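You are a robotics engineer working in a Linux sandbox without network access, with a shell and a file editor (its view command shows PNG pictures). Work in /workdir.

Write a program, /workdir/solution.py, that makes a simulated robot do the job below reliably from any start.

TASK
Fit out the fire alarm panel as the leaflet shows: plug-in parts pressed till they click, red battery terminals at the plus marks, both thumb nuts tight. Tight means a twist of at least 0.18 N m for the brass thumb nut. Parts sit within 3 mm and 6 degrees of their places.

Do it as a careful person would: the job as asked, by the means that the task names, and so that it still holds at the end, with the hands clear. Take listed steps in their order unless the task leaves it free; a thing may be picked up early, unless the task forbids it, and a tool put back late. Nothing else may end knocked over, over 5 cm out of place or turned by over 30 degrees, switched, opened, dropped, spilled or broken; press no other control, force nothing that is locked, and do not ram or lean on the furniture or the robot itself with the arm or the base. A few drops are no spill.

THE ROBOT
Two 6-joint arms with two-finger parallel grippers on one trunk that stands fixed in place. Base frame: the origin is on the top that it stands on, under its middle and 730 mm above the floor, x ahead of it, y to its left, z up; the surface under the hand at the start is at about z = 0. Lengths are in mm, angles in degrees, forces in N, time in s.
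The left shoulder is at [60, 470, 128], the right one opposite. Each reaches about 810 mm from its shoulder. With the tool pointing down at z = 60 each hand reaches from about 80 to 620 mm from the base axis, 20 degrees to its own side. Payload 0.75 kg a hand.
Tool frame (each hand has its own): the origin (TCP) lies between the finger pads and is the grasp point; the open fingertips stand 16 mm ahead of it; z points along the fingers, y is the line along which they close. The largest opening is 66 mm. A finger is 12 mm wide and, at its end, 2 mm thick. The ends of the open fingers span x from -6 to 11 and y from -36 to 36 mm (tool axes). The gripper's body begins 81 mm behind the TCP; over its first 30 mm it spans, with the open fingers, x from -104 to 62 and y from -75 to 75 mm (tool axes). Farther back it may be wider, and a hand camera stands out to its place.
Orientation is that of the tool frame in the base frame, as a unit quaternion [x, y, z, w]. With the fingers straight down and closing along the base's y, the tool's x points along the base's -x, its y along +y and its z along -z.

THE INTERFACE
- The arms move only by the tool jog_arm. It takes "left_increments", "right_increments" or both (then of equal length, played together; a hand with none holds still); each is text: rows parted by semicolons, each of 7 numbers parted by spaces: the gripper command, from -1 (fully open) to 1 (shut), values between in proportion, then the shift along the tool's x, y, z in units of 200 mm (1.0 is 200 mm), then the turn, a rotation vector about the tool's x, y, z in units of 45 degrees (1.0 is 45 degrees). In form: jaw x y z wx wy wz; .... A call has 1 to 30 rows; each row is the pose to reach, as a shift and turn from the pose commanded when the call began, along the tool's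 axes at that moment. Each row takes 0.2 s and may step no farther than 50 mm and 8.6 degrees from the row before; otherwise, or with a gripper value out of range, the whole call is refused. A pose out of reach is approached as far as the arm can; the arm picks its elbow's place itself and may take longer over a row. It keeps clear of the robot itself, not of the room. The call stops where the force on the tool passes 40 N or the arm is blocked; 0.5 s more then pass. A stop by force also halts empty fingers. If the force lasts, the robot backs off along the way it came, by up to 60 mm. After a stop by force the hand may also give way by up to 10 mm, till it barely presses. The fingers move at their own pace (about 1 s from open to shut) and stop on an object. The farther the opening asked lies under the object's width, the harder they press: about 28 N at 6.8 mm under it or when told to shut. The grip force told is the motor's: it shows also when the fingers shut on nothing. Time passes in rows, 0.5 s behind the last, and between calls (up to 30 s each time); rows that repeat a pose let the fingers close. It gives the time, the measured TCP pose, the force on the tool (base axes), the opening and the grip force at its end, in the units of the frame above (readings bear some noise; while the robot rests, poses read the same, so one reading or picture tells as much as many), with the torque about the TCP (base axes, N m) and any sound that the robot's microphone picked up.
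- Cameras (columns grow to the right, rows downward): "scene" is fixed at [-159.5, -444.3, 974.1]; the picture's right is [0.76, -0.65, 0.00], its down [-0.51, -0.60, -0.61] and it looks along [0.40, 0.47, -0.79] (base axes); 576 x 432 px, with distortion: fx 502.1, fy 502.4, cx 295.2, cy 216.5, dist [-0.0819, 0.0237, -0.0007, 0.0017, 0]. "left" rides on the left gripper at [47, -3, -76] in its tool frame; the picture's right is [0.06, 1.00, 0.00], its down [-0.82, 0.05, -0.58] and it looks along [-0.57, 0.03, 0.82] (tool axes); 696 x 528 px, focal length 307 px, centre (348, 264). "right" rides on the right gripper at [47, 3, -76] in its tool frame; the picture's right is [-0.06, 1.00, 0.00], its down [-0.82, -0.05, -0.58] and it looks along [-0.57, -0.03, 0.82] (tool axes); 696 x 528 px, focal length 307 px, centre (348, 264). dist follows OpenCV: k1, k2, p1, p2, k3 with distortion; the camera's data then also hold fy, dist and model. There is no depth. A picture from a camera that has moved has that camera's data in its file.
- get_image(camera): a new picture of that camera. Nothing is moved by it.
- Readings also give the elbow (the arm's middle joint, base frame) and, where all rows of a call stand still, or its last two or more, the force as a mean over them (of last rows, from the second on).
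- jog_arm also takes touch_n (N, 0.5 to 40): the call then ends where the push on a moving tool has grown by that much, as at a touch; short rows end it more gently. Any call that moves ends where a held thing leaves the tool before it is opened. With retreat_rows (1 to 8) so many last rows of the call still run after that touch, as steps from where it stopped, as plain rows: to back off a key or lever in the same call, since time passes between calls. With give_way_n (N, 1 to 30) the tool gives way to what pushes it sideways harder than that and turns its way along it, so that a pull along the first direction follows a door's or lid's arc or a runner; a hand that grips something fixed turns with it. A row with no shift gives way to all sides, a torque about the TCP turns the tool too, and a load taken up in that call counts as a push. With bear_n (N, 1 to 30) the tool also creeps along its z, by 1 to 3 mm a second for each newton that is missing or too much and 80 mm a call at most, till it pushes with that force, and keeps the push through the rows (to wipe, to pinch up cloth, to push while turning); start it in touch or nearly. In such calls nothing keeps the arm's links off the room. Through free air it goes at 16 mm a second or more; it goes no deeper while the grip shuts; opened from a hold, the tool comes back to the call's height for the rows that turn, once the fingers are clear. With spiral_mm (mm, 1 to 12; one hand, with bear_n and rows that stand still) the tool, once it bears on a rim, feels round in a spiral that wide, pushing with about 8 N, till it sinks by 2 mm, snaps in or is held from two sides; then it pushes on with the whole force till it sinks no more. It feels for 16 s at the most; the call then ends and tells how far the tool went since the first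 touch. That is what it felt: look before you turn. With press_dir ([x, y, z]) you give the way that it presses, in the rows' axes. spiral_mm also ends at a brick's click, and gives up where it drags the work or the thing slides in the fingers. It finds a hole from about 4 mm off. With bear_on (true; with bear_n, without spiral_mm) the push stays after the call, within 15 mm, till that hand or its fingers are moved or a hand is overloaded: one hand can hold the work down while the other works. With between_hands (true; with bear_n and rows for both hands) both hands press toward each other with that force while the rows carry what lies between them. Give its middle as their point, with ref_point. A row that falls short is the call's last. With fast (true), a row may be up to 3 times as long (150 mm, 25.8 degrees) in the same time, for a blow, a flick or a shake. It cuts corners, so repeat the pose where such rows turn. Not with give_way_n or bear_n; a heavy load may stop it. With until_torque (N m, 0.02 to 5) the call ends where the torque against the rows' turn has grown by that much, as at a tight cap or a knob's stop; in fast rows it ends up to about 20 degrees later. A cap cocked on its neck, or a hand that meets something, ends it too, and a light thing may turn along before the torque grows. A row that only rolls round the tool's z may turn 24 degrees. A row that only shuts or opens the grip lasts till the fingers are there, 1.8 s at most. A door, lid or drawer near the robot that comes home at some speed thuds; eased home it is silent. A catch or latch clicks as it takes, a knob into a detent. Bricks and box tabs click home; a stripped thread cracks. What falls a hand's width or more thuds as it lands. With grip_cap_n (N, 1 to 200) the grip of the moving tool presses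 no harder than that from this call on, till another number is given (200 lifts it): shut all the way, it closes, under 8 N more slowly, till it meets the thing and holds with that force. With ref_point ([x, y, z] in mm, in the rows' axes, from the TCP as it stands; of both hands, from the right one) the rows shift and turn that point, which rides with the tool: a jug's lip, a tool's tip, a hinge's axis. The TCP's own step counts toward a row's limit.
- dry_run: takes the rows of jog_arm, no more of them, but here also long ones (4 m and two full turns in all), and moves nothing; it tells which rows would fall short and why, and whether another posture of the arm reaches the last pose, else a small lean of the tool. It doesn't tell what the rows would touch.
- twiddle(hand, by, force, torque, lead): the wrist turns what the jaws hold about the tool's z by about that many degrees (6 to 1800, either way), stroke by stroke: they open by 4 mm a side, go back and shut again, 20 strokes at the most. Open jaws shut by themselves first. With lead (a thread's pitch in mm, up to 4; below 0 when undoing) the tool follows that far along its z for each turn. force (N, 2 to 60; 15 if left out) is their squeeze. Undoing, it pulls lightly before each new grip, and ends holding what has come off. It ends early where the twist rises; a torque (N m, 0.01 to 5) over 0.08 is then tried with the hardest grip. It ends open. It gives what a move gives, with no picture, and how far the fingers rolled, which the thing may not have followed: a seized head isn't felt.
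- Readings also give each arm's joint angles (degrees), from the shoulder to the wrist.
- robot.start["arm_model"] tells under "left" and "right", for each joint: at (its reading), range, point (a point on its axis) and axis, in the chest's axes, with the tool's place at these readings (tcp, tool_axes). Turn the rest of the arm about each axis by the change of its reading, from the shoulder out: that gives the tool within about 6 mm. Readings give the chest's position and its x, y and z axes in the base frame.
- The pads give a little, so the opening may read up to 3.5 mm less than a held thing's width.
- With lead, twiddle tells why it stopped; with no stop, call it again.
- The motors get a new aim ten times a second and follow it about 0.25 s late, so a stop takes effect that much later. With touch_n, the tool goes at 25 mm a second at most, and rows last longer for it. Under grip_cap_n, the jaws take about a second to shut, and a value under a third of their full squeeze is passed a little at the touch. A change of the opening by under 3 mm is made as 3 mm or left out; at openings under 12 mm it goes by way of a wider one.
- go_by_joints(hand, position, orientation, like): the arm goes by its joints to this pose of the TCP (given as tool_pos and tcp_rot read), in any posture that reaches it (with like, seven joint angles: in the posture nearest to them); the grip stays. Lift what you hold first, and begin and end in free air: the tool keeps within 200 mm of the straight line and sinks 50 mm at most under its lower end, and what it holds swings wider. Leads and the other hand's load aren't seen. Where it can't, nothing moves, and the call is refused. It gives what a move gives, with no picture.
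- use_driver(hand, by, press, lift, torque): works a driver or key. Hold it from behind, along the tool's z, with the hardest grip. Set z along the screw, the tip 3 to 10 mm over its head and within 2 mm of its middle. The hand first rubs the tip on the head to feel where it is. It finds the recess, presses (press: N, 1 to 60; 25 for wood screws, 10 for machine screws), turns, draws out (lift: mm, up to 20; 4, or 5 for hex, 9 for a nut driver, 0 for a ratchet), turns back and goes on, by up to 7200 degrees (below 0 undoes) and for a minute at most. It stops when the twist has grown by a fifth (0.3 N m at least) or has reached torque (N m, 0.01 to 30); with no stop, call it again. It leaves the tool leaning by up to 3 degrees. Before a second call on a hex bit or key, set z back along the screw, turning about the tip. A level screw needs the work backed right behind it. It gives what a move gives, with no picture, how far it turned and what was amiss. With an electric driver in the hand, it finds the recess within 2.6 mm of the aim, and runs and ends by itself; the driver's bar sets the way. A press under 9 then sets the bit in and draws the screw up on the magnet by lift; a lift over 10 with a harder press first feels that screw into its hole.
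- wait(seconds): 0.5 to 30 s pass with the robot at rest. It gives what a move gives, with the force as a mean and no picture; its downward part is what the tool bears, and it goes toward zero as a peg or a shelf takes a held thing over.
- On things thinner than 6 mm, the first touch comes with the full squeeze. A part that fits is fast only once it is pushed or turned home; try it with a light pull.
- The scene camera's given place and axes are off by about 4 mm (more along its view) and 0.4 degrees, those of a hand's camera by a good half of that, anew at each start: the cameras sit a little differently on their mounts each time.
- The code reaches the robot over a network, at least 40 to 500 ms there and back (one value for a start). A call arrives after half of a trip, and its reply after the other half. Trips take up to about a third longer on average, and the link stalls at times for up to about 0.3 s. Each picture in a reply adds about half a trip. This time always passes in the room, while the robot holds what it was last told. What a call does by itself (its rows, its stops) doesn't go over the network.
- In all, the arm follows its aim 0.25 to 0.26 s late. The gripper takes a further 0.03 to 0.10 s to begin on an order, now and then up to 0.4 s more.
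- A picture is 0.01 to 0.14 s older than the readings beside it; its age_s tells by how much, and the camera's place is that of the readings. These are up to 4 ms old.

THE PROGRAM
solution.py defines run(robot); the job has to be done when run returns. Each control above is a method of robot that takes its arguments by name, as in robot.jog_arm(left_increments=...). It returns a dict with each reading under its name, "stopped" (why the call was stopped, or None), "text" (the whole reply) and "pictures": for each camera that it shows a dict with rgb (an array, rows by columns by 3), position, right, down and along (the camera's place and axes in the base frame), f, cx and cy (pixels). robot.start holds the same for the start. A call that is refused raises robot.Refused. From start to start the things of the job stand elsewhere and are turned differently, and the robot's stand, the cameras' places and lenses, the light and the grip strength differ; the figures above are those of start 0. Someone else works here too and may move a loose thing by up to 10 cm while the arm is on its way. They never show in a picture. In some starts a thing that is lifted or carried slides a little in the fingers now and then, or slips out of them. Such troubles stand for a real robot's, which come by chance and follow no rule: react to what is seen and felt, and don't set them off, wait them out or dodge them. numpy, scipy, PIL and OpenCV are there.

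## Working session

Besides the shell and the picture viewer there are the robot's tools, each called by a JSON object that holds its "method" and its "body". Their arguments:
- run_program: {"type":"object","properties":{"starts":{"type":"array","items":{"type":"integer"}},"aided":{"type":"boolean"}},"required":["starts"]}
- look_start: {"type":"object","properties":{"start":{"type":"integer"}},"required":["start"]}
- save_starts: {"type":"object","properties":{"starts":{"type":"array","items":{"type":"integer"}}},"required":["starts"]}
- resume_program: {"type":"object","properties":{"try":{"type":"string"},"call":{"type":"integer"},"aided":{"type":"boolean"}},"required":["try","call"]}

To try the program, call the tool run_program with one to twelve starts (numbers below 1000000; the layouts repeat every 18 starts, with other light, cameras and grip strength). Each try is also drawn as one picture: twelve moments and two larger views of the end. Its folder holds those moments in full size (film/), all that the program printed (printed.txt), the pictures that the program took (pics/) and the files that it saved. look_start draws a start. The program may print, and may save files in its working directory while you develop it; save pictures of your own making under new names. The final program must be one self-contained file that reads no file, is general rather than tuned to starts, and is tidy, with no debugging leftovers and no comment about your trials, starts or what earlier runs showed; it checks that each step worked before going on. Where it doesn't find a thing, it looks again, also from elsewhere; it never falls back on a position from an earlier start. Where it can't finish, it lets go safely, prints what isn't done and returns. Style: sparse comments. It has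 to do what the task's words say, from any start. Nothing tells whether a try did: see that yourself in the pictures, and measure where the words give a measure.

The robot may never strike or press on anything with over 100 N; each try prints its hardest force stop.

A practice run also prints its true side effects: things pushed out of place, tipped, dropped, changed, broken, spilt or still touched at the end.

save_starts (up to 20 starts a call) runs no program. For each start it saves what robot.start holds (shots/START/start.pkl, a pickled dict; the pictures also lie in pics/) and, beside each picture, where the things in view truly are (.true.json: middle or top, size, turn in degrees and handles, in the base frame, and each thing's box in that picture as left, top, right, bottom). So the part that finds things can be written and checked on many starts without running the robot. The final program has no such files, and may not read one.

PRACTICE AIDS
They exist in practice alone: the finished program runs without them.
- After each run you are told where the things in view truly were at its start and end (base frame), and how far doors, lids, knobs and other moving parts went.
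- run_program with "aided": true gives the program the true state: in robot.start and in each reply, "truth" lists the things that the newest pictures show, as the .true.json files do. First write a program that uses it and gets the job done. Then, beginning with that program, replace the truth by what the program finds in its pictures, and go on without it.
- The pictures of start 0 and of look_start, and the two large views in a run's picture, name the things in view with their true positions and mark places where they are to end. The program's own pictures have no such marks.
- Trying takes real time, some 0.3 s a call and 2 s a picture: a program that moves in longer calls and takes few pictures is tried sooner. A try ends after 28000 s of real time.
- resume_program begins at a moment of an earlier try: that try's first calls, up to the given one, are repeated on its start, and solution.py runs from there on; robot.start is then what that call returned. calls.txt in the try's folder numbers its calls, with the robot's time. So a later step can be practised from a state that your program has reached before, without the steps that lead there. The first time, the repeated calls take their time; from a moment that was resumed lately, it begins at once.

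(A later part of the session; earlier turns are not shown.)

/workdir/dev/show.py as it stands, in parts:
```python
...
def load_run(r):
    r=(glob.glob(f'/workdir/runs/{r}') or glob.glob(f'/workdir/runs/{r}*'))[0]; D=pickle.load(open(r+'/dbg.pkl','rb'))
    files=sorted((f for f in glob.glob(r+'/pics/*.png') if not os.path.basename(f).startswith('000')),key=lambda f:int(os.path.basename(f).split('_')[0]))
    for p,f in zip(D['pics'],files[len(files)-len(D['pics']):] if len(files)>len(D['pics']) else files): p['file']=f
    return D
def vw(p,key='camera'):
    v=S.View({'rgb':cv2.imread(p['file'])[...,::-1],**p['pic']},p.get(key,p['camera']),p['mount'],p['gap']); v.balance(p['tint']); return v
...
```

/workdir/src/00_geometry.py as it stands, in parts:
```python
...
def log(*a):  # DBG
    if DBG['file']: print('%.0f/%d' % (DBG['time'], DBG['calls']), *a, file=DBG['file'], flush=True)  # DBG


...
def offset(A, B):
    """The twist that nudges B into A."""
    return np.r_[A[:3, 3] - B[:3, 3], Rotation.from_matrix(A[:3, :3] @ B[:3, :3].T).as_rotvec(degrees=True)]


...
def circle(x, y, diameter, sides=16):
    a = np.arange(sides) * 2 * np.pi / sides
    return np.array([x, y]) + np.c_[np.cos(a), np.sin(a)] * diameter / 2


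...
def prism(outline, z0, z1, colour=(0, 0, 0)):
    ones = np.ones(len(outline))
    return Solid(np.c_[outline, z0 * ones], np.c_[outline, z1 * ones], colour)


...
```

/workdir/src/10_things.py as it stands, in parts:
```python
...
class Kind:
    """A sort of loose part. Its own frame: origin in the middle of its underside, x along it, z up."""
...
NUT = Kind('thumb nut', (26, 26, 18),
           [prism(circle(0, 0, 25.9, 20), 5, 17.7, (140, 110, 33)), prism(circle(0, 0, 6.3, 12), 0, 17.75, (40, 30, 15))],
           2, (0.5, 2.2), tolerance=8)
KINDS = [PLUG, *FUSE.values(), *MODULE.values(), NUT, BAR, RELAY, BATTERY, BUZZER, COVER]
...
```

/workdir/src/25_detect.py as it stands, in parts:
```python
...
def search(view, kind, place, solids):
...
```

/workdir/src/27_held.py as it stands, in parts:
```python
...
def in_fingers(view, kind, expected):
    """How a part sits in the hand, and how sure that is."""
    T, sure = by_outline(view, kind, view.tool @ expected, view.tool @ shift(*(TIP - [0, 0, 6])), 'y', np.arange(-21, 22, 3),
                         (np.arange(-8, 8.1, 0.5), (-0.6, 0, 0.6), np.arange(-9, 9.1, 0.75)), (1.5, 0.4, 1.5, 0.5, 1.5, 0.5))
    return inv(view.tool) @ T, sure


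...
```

View /tmp/m.png

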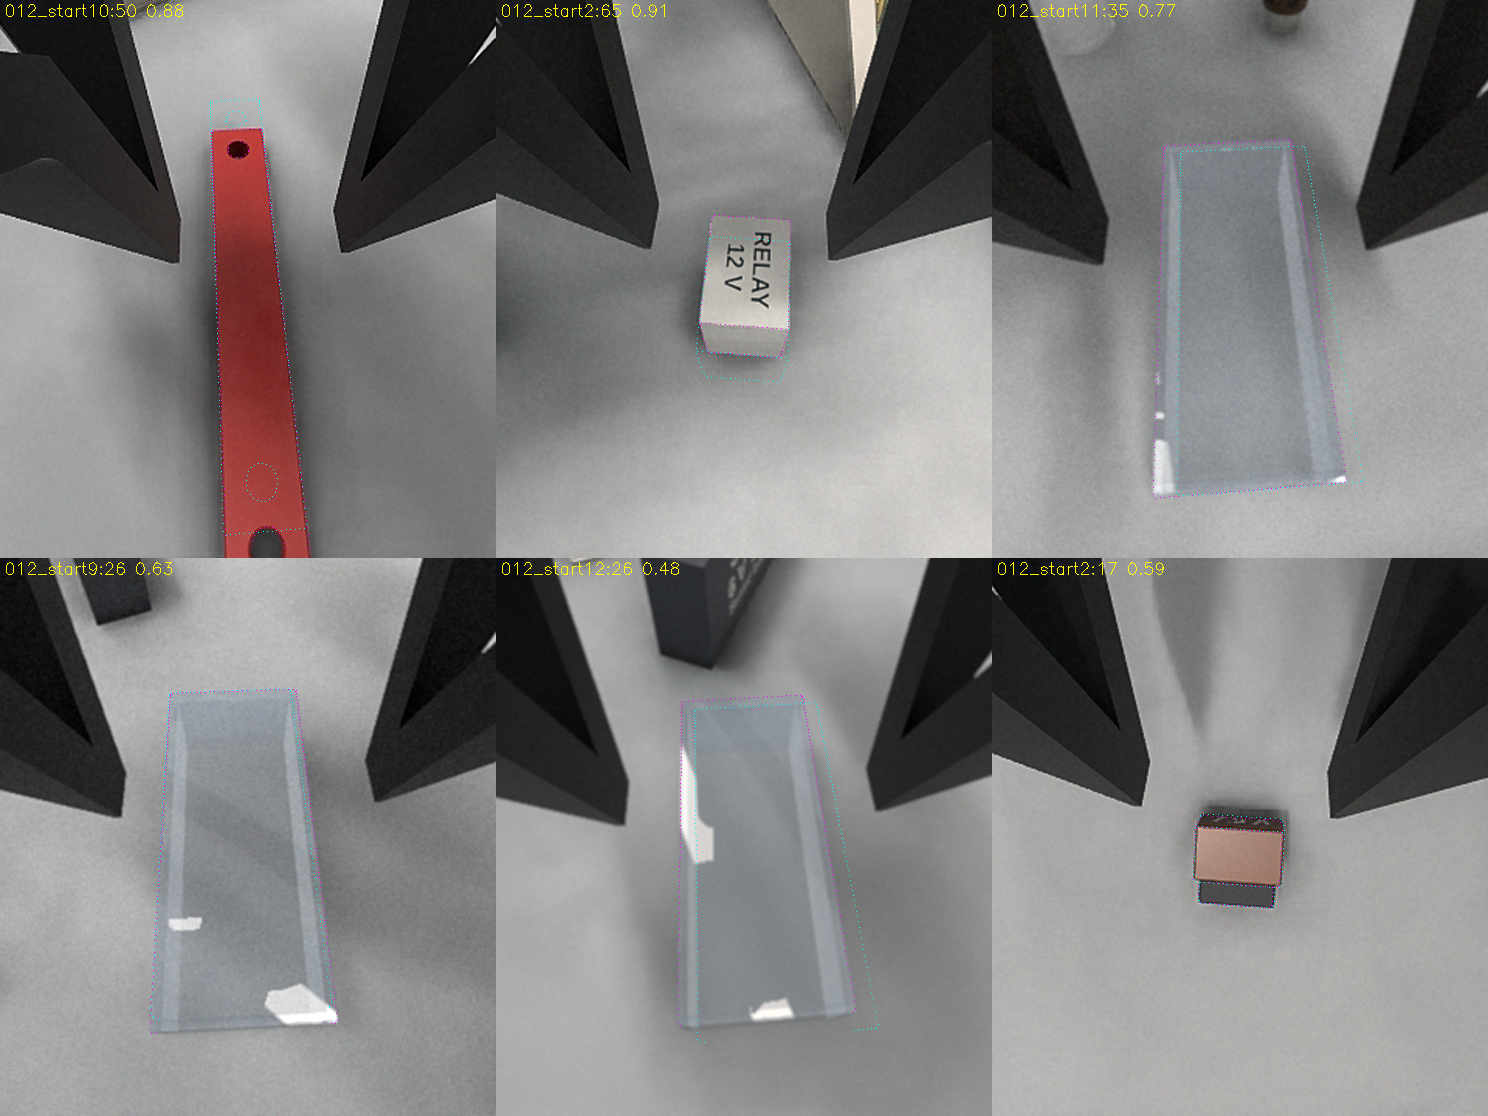

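```bash
cd /workdir; cat > /tmp/ih.py <<'E'
import sys,re; sys.path.insert(0,'/workdir/dev')
from show import *
import collections
G=collections.defaultdict(list); N=[]
for s in sys.argv[1:]:
    r='012_start'+s; D=load_run(r); first=False
    for l in open(f'/workdir/runs/{r}/log.txt'):
        if ' gap ' in l: first=True; gap=float(l.split()[2])
        m=re.search(r'in hand (\d+)',l)
        if m and first:
            first=False; p=D['pics'][int(m.group(1))]; kind=KINDS[p['held'][0]]; v=vw(p); T,sure=in_fingers(v,kind,p['guess'])
            G[kind.name.split()[-1],abs(p['guess'][2,2])>0.9].append(np.r_[offset(T,p['guess'])[[0,1,2,4]],sure,gap])
            if kind is NUT: N.append((v,p))
for k,g in sorted(G.items()): g=np.array(g); print(k,len(g),g.mean(0),g.std(0)[:4],'min sure %.2f'%g[:,4].min())
for d,h,z0 in ((25.9,6.3,5),(25.4,6.3,5),(26.4,6.3,5),(25.9,6.6,5),(26.2,6.6,5),(25.9,6.3,4),(25.9,6.3,6)):
    K=Kind('n',(26,26,18),[prism(circle(0,0,d,20),z0,17.7,(140,110,33)),prism(circle(0,0,h,12),0,17.75,(40,30,15))]); o=[]
    for v,p in N: T,sure=in_fingers(v,K,p['guess']); o.append(np.r_[offset(T,p['guess'])[[0,1,2,4]],sure])
    print(d,h,z0,np.mean(o,0),np.std(o,0))
E
OMP_NUM_THREADS=1 python3 /tmp/ih.py 0 1 2 3 4 5 7 8 9 10 11 12
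```

```text
('bar', np.True_) 4 [ 2.99  0.16  0.43 -0.55  0.84 16.82] [5.09 0.15 1.08 0.36] min sure 0.63
('battery', np.True_) 12 [-0.63  0.35 -0.06 -0.79  0.89 23.65] [0.26 0.23 0.19 0.28] min sure 0.82
('buzzer', np.False_) 5 [ 0.08  0.27  0.16 -0.83  0.81 20.  ] [0.91 0.26 0.72 1.87] min sure 0.75
('buzzer', np.True_) 5 [ 0.1   0.18 -0.12  1.38  0.92 20.02] [0.22 0.14 0.29 0.3 ] min sure 0.87
('cover', np.True_) 3 [ 0.41  0.11 -3.05 -0.25  0.63 36.8 ] [1.62 0.25 0.87 0.13] min sure 0.40
('fuse', np.False_) 13 [ 0.06  0.2   0.68  0.35  0.84 21.67] [0.35 0.15 1.18 1.17] min sure 0.68
('fuse', np.True_) 9 [ 0.33  0.11  0.69  0.98  0.72 10.89] [1.53 0.29 2.4  2.  ] min sure 0.63
('module', np.False_) 14 [-0.13  0.13  0.6   0.84  0.92 44.93] [0.53 0.08 0.62 1.13] min sure 0.79
('module', np.True_) 15 [-0.1   0.18  0.43 -0.01  0.75 16.71] [0.29 0.17 0.63 0.31] min sure 0.59
('nut', np.True_) 8 [ 0.59  0.14 -1.49  0.65  0.68 24.7 ] [0.21 0.12 0.53 0.74] min sure 0.57
('plug', np.False_) 5 [-0.17  0.13  0.27 -0.29  0.78 19.84] [0.54 0.09 0.57 1.31] min sure 0.61
('plug', np.True_) 6 [ 0.56  0.08 -0.75  0.15  0.69 14.87] [0.68 0.17 0.91 0.26] min sure 0.61
('relay', np.False_) 10 [ 0.03  0.11  0.68 -0.16  0.89 26.95] [0.46 0.2  1.05 1.15] min sure 0.70
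('relay', np.True_) 5 [-1.79  0.17  1.35 -0.04  0.84 19.88] [2.92 0.43 0.94 0.88] min sure 0.74
25.9 6.3 5 [ 0.59  0.14 -1.49  0.65  0.68] [0.21 0.12 0.53 0.74 0.05]
25.4 6.3 5 [ 1.01  0.14 -2.43  0.11  0.69] [0.25 0.1  0.43 0.86 0.03]
26.4 6.3 5 [ 0.06  0.14 -0.38  1.22  0.65] [0.26 0.12 0.65 0.93 0.06]
25.9 6.6 5 [ 0.38  0.11 -1.01  0.65  0.69] [0.15 0.09 0.46 0.67 0.05]
26.2 6.6 5 [ 0.08  0.1  -0.44  0.79  0.69] [0.11 0.09 0.46 0.77 0.05]
25.9 6.3 4 [-0.01  0.11 -0.91 -0.21  0.67] [0.15 0.11 0.53 0.83 0.06]
25.9 6.3 6 [ 1.1   0.19 -1.99  1.37  0.66] [0.32 0.13 0.48 1.19 0.04]
```

```bash
cd /workdir; ls; wc -l src/*.py dev/*.py
```

```text
__pycache__
dev
pics
runs
shots
solution.py
src
start0
   129 src/00_geometry.py
   138 src/10_things.py
   230 src/20_edges.py
   154 src/25_detect.py
    51 src/27_held.py
   302 src/30_arm.py
   150 src/40_world.py
   219 src/50_plan.py
   110 src/60_setup.py
   175 src/70_job.py
    20 dev/a12.py
    61 dev/base.py
    59 dev/bundle.py
    29 dev/data.py
    97 dev/edge0.py
    24 dev/fake.py
    37 dev/fitfinger.py
    48 dev/fitmisc.py
    48 dev/fitpanel.py
    34 dev/fitparts.py
    21 dev/main_dyn.py
   125 dev/main_lab.py
     8 dev/main_part.py
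    18 dev/main_stiff.py
    15 dev/main_survey.py
     9 dev/mm.py
    18 dev/mont.py
    27 dev/show.py
    13 dev/t1.py
    24 dev/t2.py
    15 dev/t3.py
    38 dev/t4.py
    24 dev/t5.py
    34 dev/t_det.py
    21 dev/t_hover.py
    33 dev/t_plan.py
    24 dev/t_world.py
    14 dev/util.py
  2596 total
```

```bash
cd /workdir; cat src/00_geometry.py src/10_things.py
```

```text
"""Fits out the fire alarm panel. Lengths in mm, angles in degrees, poses as 4x4 matrices."""
import collections
import copy
import itertools
import os, pickle  # DBG

import cv2
import numpy as np
from scipy.spatial.transform import Rotation

np.set_printoptions(suppress=True, linewidth=200, precision=2)  # DBG
DBG = dict(file=None, pics=[], time=0.0, calls=0)  # DBG
def log(*a):  # DBG
    if DBG['file']: print('%.0f/%d' % (DBG['time'], DBG['calls']), *a, file=DBG['file'], flush=True)  # DBG


class Trouble(Exception):
    """A step went wrong and has to be tried again."""


# ---------------------------------------------------------------- geometry

def pose(axes=np.eye(3), place=(0, 0, 0)):
    T = np.eye(4)
    T[:3, :3], T[:3, 3] = axes, place
    return T


def shift(x=0.0, y=0.0, z=0.0):
    return pose(place=(x, y, z))


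def turn(axis, angle):
    i, j = {'x': (1, 2), 'y': (2, 0), 'z': (0, 1)}[axis]
    T = np.eye(4)
    T[i, i] = T[j, j] = np.cos(np.radians(angle))
    T[j, i] = np.sin(np.radians(angle))
    T[i, j] = -T[j, i]
    return T


def inv(T):
    return pose(T[:3, :3].T, -T[:3, :3].T @ T[:3, 3])


def carry(T, points):
    return np.asarray(points, float) @ T[:3, :3].T + T[:3, 3]


def nudge(T, twist):
    """Shifts a pose and turns it about its own origin, both in the outer axes."""
    return pose(Rotation.from_rotvec(twist[3:], degrees=True).as_matrix() @ T[:3, :3], T[:3, 3] + twist[:3])


def offset(A, B):
    """The twist that nudges B into A."""
    return np.r_[A[:3, 3] - B[:3, 3], Rotation.from_matrix(A[:3, :3] @ B[:3, :3].T).as_rotvec(degrees=True)]


def size(v):
    return float(np.linalg.norm(v))


def unit(v):
    return v / (np.linalg.norm(v, axis=-1, keepdims=True) + 1e-12)


def heading(v):
    return float(np.degrees(np.arctan2(v[1], v[0])))


def wrap(angle, period=360):
    return (angle + period / 2) % period - period / 2


DOWN = turn('y', 180)


def pointing(place, yaw=0.0, lean=0.0):
    """A tool pose, fingers down; the camera faces along yaw, and lean swings the fingers that way."""
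    return shift(*place) @ turn('z', yaw) @ turn('y', -lean) @ DOWN


def rectangle(x, y, a, b):
    return np.array([x, y]) + np.array([[-a, -b], [a, -b], [a, b], [-a, b]]) / 2


def circle(x, y, diameter, sides=16):
    a = np.arange(sides) * 2 * np.pi / sides
    return np.array([x, y]) + np.c_[np.cos(a), np.sin(a)] * diameter / 2


class Solid:
    """A convex body between two rings of corners."""

    def __init__(self, low, high, colour):
        self.low, self.high, self.colour = low, high, colour
        self.corners = np.r_[low, high]
        cap = np.cross(high[1] - high[0], high[2] - high[1])
        normals = unit(np.r_[np.cross(np.roll(low, -1, 0) - low, high - low), [cap, cap]])
        anchors = np.r_[low, high[:1], low[:1]]
        self.normals = normals * np.sign(((anchors - self.corners.mean(0)) * normals).sum(1))[:, None]
        self.levels = (self.normals * anchors).sum(1)
        self.edges = np.stack([np.r_[high, low, low], np.r_[np.roll(high, -1, 0), np.roll(low, -1, 0), high]], 1)

    def moved(self, T):
        return Solid(carry(T, self.low), carry(T, self.high), self.colour)

    def depth(self, points):
        """How far points lie inside (negative outside)."""
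        return (self.levels - points @ self.normals.T).min(-1)


def prism(outline, z0, z1, colour=(0, 0, 0)):
    ones = np.ones(len(outline))
    return Solid(np.c_[outline, z0 * ones], np.c_[outline, z1 * ones], colour)


def frame(x, y, a, b, wall, z0, z1, colour):
    sides = [rectangle(x + s * (a + wall) / 2, y, wall, b + 2 * wall) for s in (-1, 1)]
    sides += [rectangle(x, y + s * (b + wall) / 2, a, wall) for s in (-1, 1)]
    return [prism(side, z0, z1, colour) for side in sides]


def ring(x, y, inner, outer, z0, z1, colour, sides=12):
    a, b = circle(x, y, inner, sides), circle(x, y, outer, sides)
    return [prism(np.array([a[i - 1], b[i - 1], b[i], a[i]]), z0, z1, colour) for i in range(sides)]


# ---------------------------------------------------------------- the panel and the hand
# The work frame is the panel's: origin on the table under its middle, x toward the plus marks, z up.

TABLE = np.array([130.0, 130.0, 130.0])
BLACK, CLEAR = (30, 30, 30), (108, 115, 122)
FLOOR_TOP, BOARD_TOP, BLOCK_TOP, RIM_TOP, STUD_TOP = 4.1, 9.8, 15.3, 21.8, 74.0
SOCKET_DEPTH, FOOT, BATTERY_TOP, BAR_THICKNESS = 5.5, 6.25, 52.0, 9.7
ZONES = {'blue': (12, (50, 82, 149)), 'green': (52, (52, 121, 66)),
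         'yellow': (92, (187, 147, 42)), 'red': (132, (159, 50, 47))}
FUSES = {'brown': (74, (106, 68, 49)), 'orange': (102, (187, 92, 40)), 'purple': (130, (92, 58, 134))}
RELAYS, BAYS, STUDS = (28, -13), (-80, -125), (-50, -155)


def panel_solids():
    solids = [prism(rectangle(0, 0, 194, 324), 0, FLOOR_TOP, (150, 145, 130)),
              prism(rectangle(0, 60, 179.6, 187.8), FLOOR_TOP, BOARD_TOP, (45, 90, 55)),
              prism(rectangle(-58, 102, 32.8, 78.6), BOARD_TOP, BLOCK_TOP, (52, 48, 50))]
    solids += frame(0, 0, 193.8, 323.8, 3.1, 0, RIM_TOP, (175, 170, 155))
    solids += ring(12, -20, 14.5, 21.7, BOARD_TOP, BLOCK_TOP, (180, 180, 175))
    for y, colour in ZONES.values():
        solids += frame(55, y, 43.7, 15.7, 2.4, BOARD_TOP, BLOCK_TOP, colour)
        solids += frame(-2, y, 12.7, 18.7, 2.3, BOARD_TOP, BLOCK_TOP, BLACK)
    for y, colour in FUSES.values():
        solids += frame(-58, y, 20.6, 10.6, 2.4, BLOCK_TOP, BLOCK_TOP + SOCKET_DEPTH, colour)
    for y in RELAYS:
        solids += frame(-58, y, 25.7, 18.7, 2.3, BOARD_TOP, BLOCK_TOP, BLACK)
    for y in BAYS:
        solids += frame(0, y, 98.6, 25.7, 2.8, FLOOR_TOP, BLOCK_TOP, BLACK)
        solids += [prism(rectangle(x, y, 17.7, 17.7), FLOOR_TOP, FLOOR_TOP + 0.1, colour)
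                   for x, colour in ((68, (150, 40, 35)), (-68, (40, 40, 40)))]
    return solids


class Kind:
    """A sort of loose part. Its own frame: origin in the middle of its underside, x along it, z up."""

    def __init__(self, name, extent, solids, count=1, light=(0.55, 1.25), sheen=75, tolerance=5, foot=0.0):
        self.name, self.extent, self.count, self.light, self.sheen = name, np.array(extent, float), count, light, sheen
        self.solids, self.foot, self.round = solids, foot, extent[0] == extent[1]
        self.centre, self.tolerance = np.array([0, 0, extent[2] / 2]), tolerance

    def alike(self, T):
        """The poses that look the same as this one."""
        return [T @ turn('z', a) for a in range(0, 360, 30 if self.round else 360 if self is BATTERY else 180)]

    def resting(self, up):
        """Its pose on the table at the origin when its own direction `up` points upward."""
        R = {(0, 0, 1): np.eye(4), (0, 0, -1): turn('x', 180), (0, 1, 0): turn('x', 90), (0, -1, 0): turn('x', -90),
             (1, 0, 0): turn('y', -90), (-1, 0, 0): turn('y', 90)}[up]
        return shift(z=abs(self.extent @ up) / 2) @ R @ shift(*-self.centre)


def plug_in(name, a, b, h, colour, count=1, dots=(), **look):
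    """Edges are rounded off, so a part looks a little smaller than it is."""
    if a == b:
        body, foot = circle(0, 0, a - 0.4, 20), circle(0, 0, 13.8, 20)
    else:
        body, foot = rectangle(0, 0, a - 0.3, b - 0.5), rectangle(0, 0, a - 3.4, b - 3.1)
    solids = [prism(body, FOOT, h - 0.3, colour), prism(foot, 0.1, FOOT, (40, 40, 40))]
    solids += [prism(circle(x, 0, 6.4, 12), h - 0.3, h - 0.1, shade) for x, shade in dots]
    return Kind(name, (a, b, h), solids, count, foot=FOOT, **look)


PLUG = plug_in('terminal plug', 21, 15, 21, (72, 143, 87), 4, [(x, (135, 135, 138)) for x in (-5, 5)])
FUSE = {name: plug_in(name + ' fuse', 23, 12, 21, colour) for name, (_, colour) in FUSES.items()}
BUZZER = plug_in('buzzer', 22, 22, 26, (42, 42, 42), 1, [(0, (170, 138, 58))], light=(0.4, 1.7), sheen=5)
RELAY = plug_in('relay', 28, 21, 36, (177, 175, 169), 2, light=(0.8, 1.45), sheen=5, tolerance=9)
MODULE = {name: plug_in(name + ' zone module', 46, 18, 40, colour) for name, (_, colour) in ZONES.items()}
COVER = Kind('fuse cover', (84, 38, 31), [prism(rectangle(0, 0, 83.5, 37.5), 0, 30.5, CLEAR)])
BATTERY = Kind('battery', (97, 24, BATTERY_TOP),
               [prism(rectangle(0, 0, 96.4, 23.6), 0, BATTERY_TOP, (82, 82, 86))]
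               + [prism(rectangle(x, 0, 16.3, 18), BATTERY_TOP, BATTERY_TOP + 0.2, colour)
                  for x, colour in ((37, (160, 52, 49)), (-37, (45, 45, 45)))], 2, (0.7, 1.35), 5)
BAR = Kind('clamp bar', (123, 18, BAR_THICKNESS),
           [prism(rectangle(0, 0, 122.4, 17.8), 0, 9.5, (156, 54, 51))]
           + [prism(circle(x, 0, 7.2, 12), -0.05, 9.55, (75, 30, 28)) for x in (-52.5, 52.5)])
NUT = Kind('thumb nut', (26, 26, 18),
           [prism(circle(0, 0, 25.9, 20), 5, 17.7, (140, 110, 33)), prism(circle(0, 0, 6.3, 12), 0, 17.75, (40, 30, 15))],
           2, (0.5, 2.2), tolerance=8)
KINDS = [PLUG, *FUSE.values(), *MODULE.values(), NUT, BAR, RELAY, BATTERY, BUZZER, COVER]

UPRIGHT = (0, 0, 1)

# The job in the leaflet's order: a kind and its place.
SEATS = ([(PLUG, shift(-2, y, BOARD_TOP) @ turn('z', 90)) for y, _ in ZONES.values()]
         + [(FUSE[name], shift(-58, y, BLOCK_TOP)) for name, (y, _) in FUSES.items()]
         + [(BUZZER, shift(12, -20, BOARD_TOP))]
         + [(RELAY, shift(-58, y, BOARD_TOP)) for y in RELAYS[::-1]]
         + [(MODULE[name], shift(55, y, BOARD_TOP)) for name, (y, _) in ZONES.items()]
         + [(COVER, shift(-58, 102, BOARD_TOP) @ turn('z', 90))]
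         + [(BATTERY, shift(0, y, FLOOR_TOP)) for y in BAYS]
         + [(BAR, shift(0, np.mean(STUDS), FLOOR_TOP + BATTERY_TOP) @ turn('z', 90))]
         + [(NUT, shift(0, y, FLOOR_TOP + BATTERY_TOP + BAR_THICKNESS)) for y in STUDS])


class Thing:
    def __init__(self, kind, T, quality=1.0, distance=1e3):
        self.kind, self.pose, self.quality, self.distance = kind, T, quality, distance
        self.fitted, self.misses = False, 0

    @property
    def centre(self):
        return carry(self.pose, self.kind.centre)

    @property
    def up(self):
        axis = int(np.abs(self.pose[2, :3]).argmax())
        return tuple(int(np.sign(self.pose[2, axis])) * (i == axis) for i in range(3))

    def lay(self, T):
        """Takes the pose on the table that is nearest to this one."""
        self.pose = T
        rest = self.kind.resting(self.up)
        self.pose = shift(*self.centre[:2]) @ turn('z', heading((T @ inv(rest))[:3, 0])) @ rest
        return self

    def solids(self):
        return [solid.moved(self.pose) for solid in self.kind.solids]

    def box(self):
        half = self.kind.extent / 2
        return self.pose @ shift(*self.kind.centre), half, half[0] * self.kind.round


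# A finger's cross-sections along the tool's z: z, x from, x to, inner face, outer face.
FINGER = [(16, -2.8, 7.4, 0.2, 1.9), (-14, -13.7, 12.6, 3.3, 16.9), (-33, -27, 24, 5, 24), (-52, -26, 24, 7, 25)]
TIP = np.array([2.3, 0.0, 16.0])


def finger_solids(gap, pieces=3):
    solids = []
    for side in (-1, 1):
        rings = [np.array([[x, side * (gap / 2 + y), z] for x, y in ((x0, y0), (x1, y0), (x1, y1), (x0, y1))], float)
                 for z, x0, x1, y0, y1 in FINGER]
        solids += [Solid(rings[i], rings[i + 1], BLACK) for i in range(pieces)]
    return solids
```

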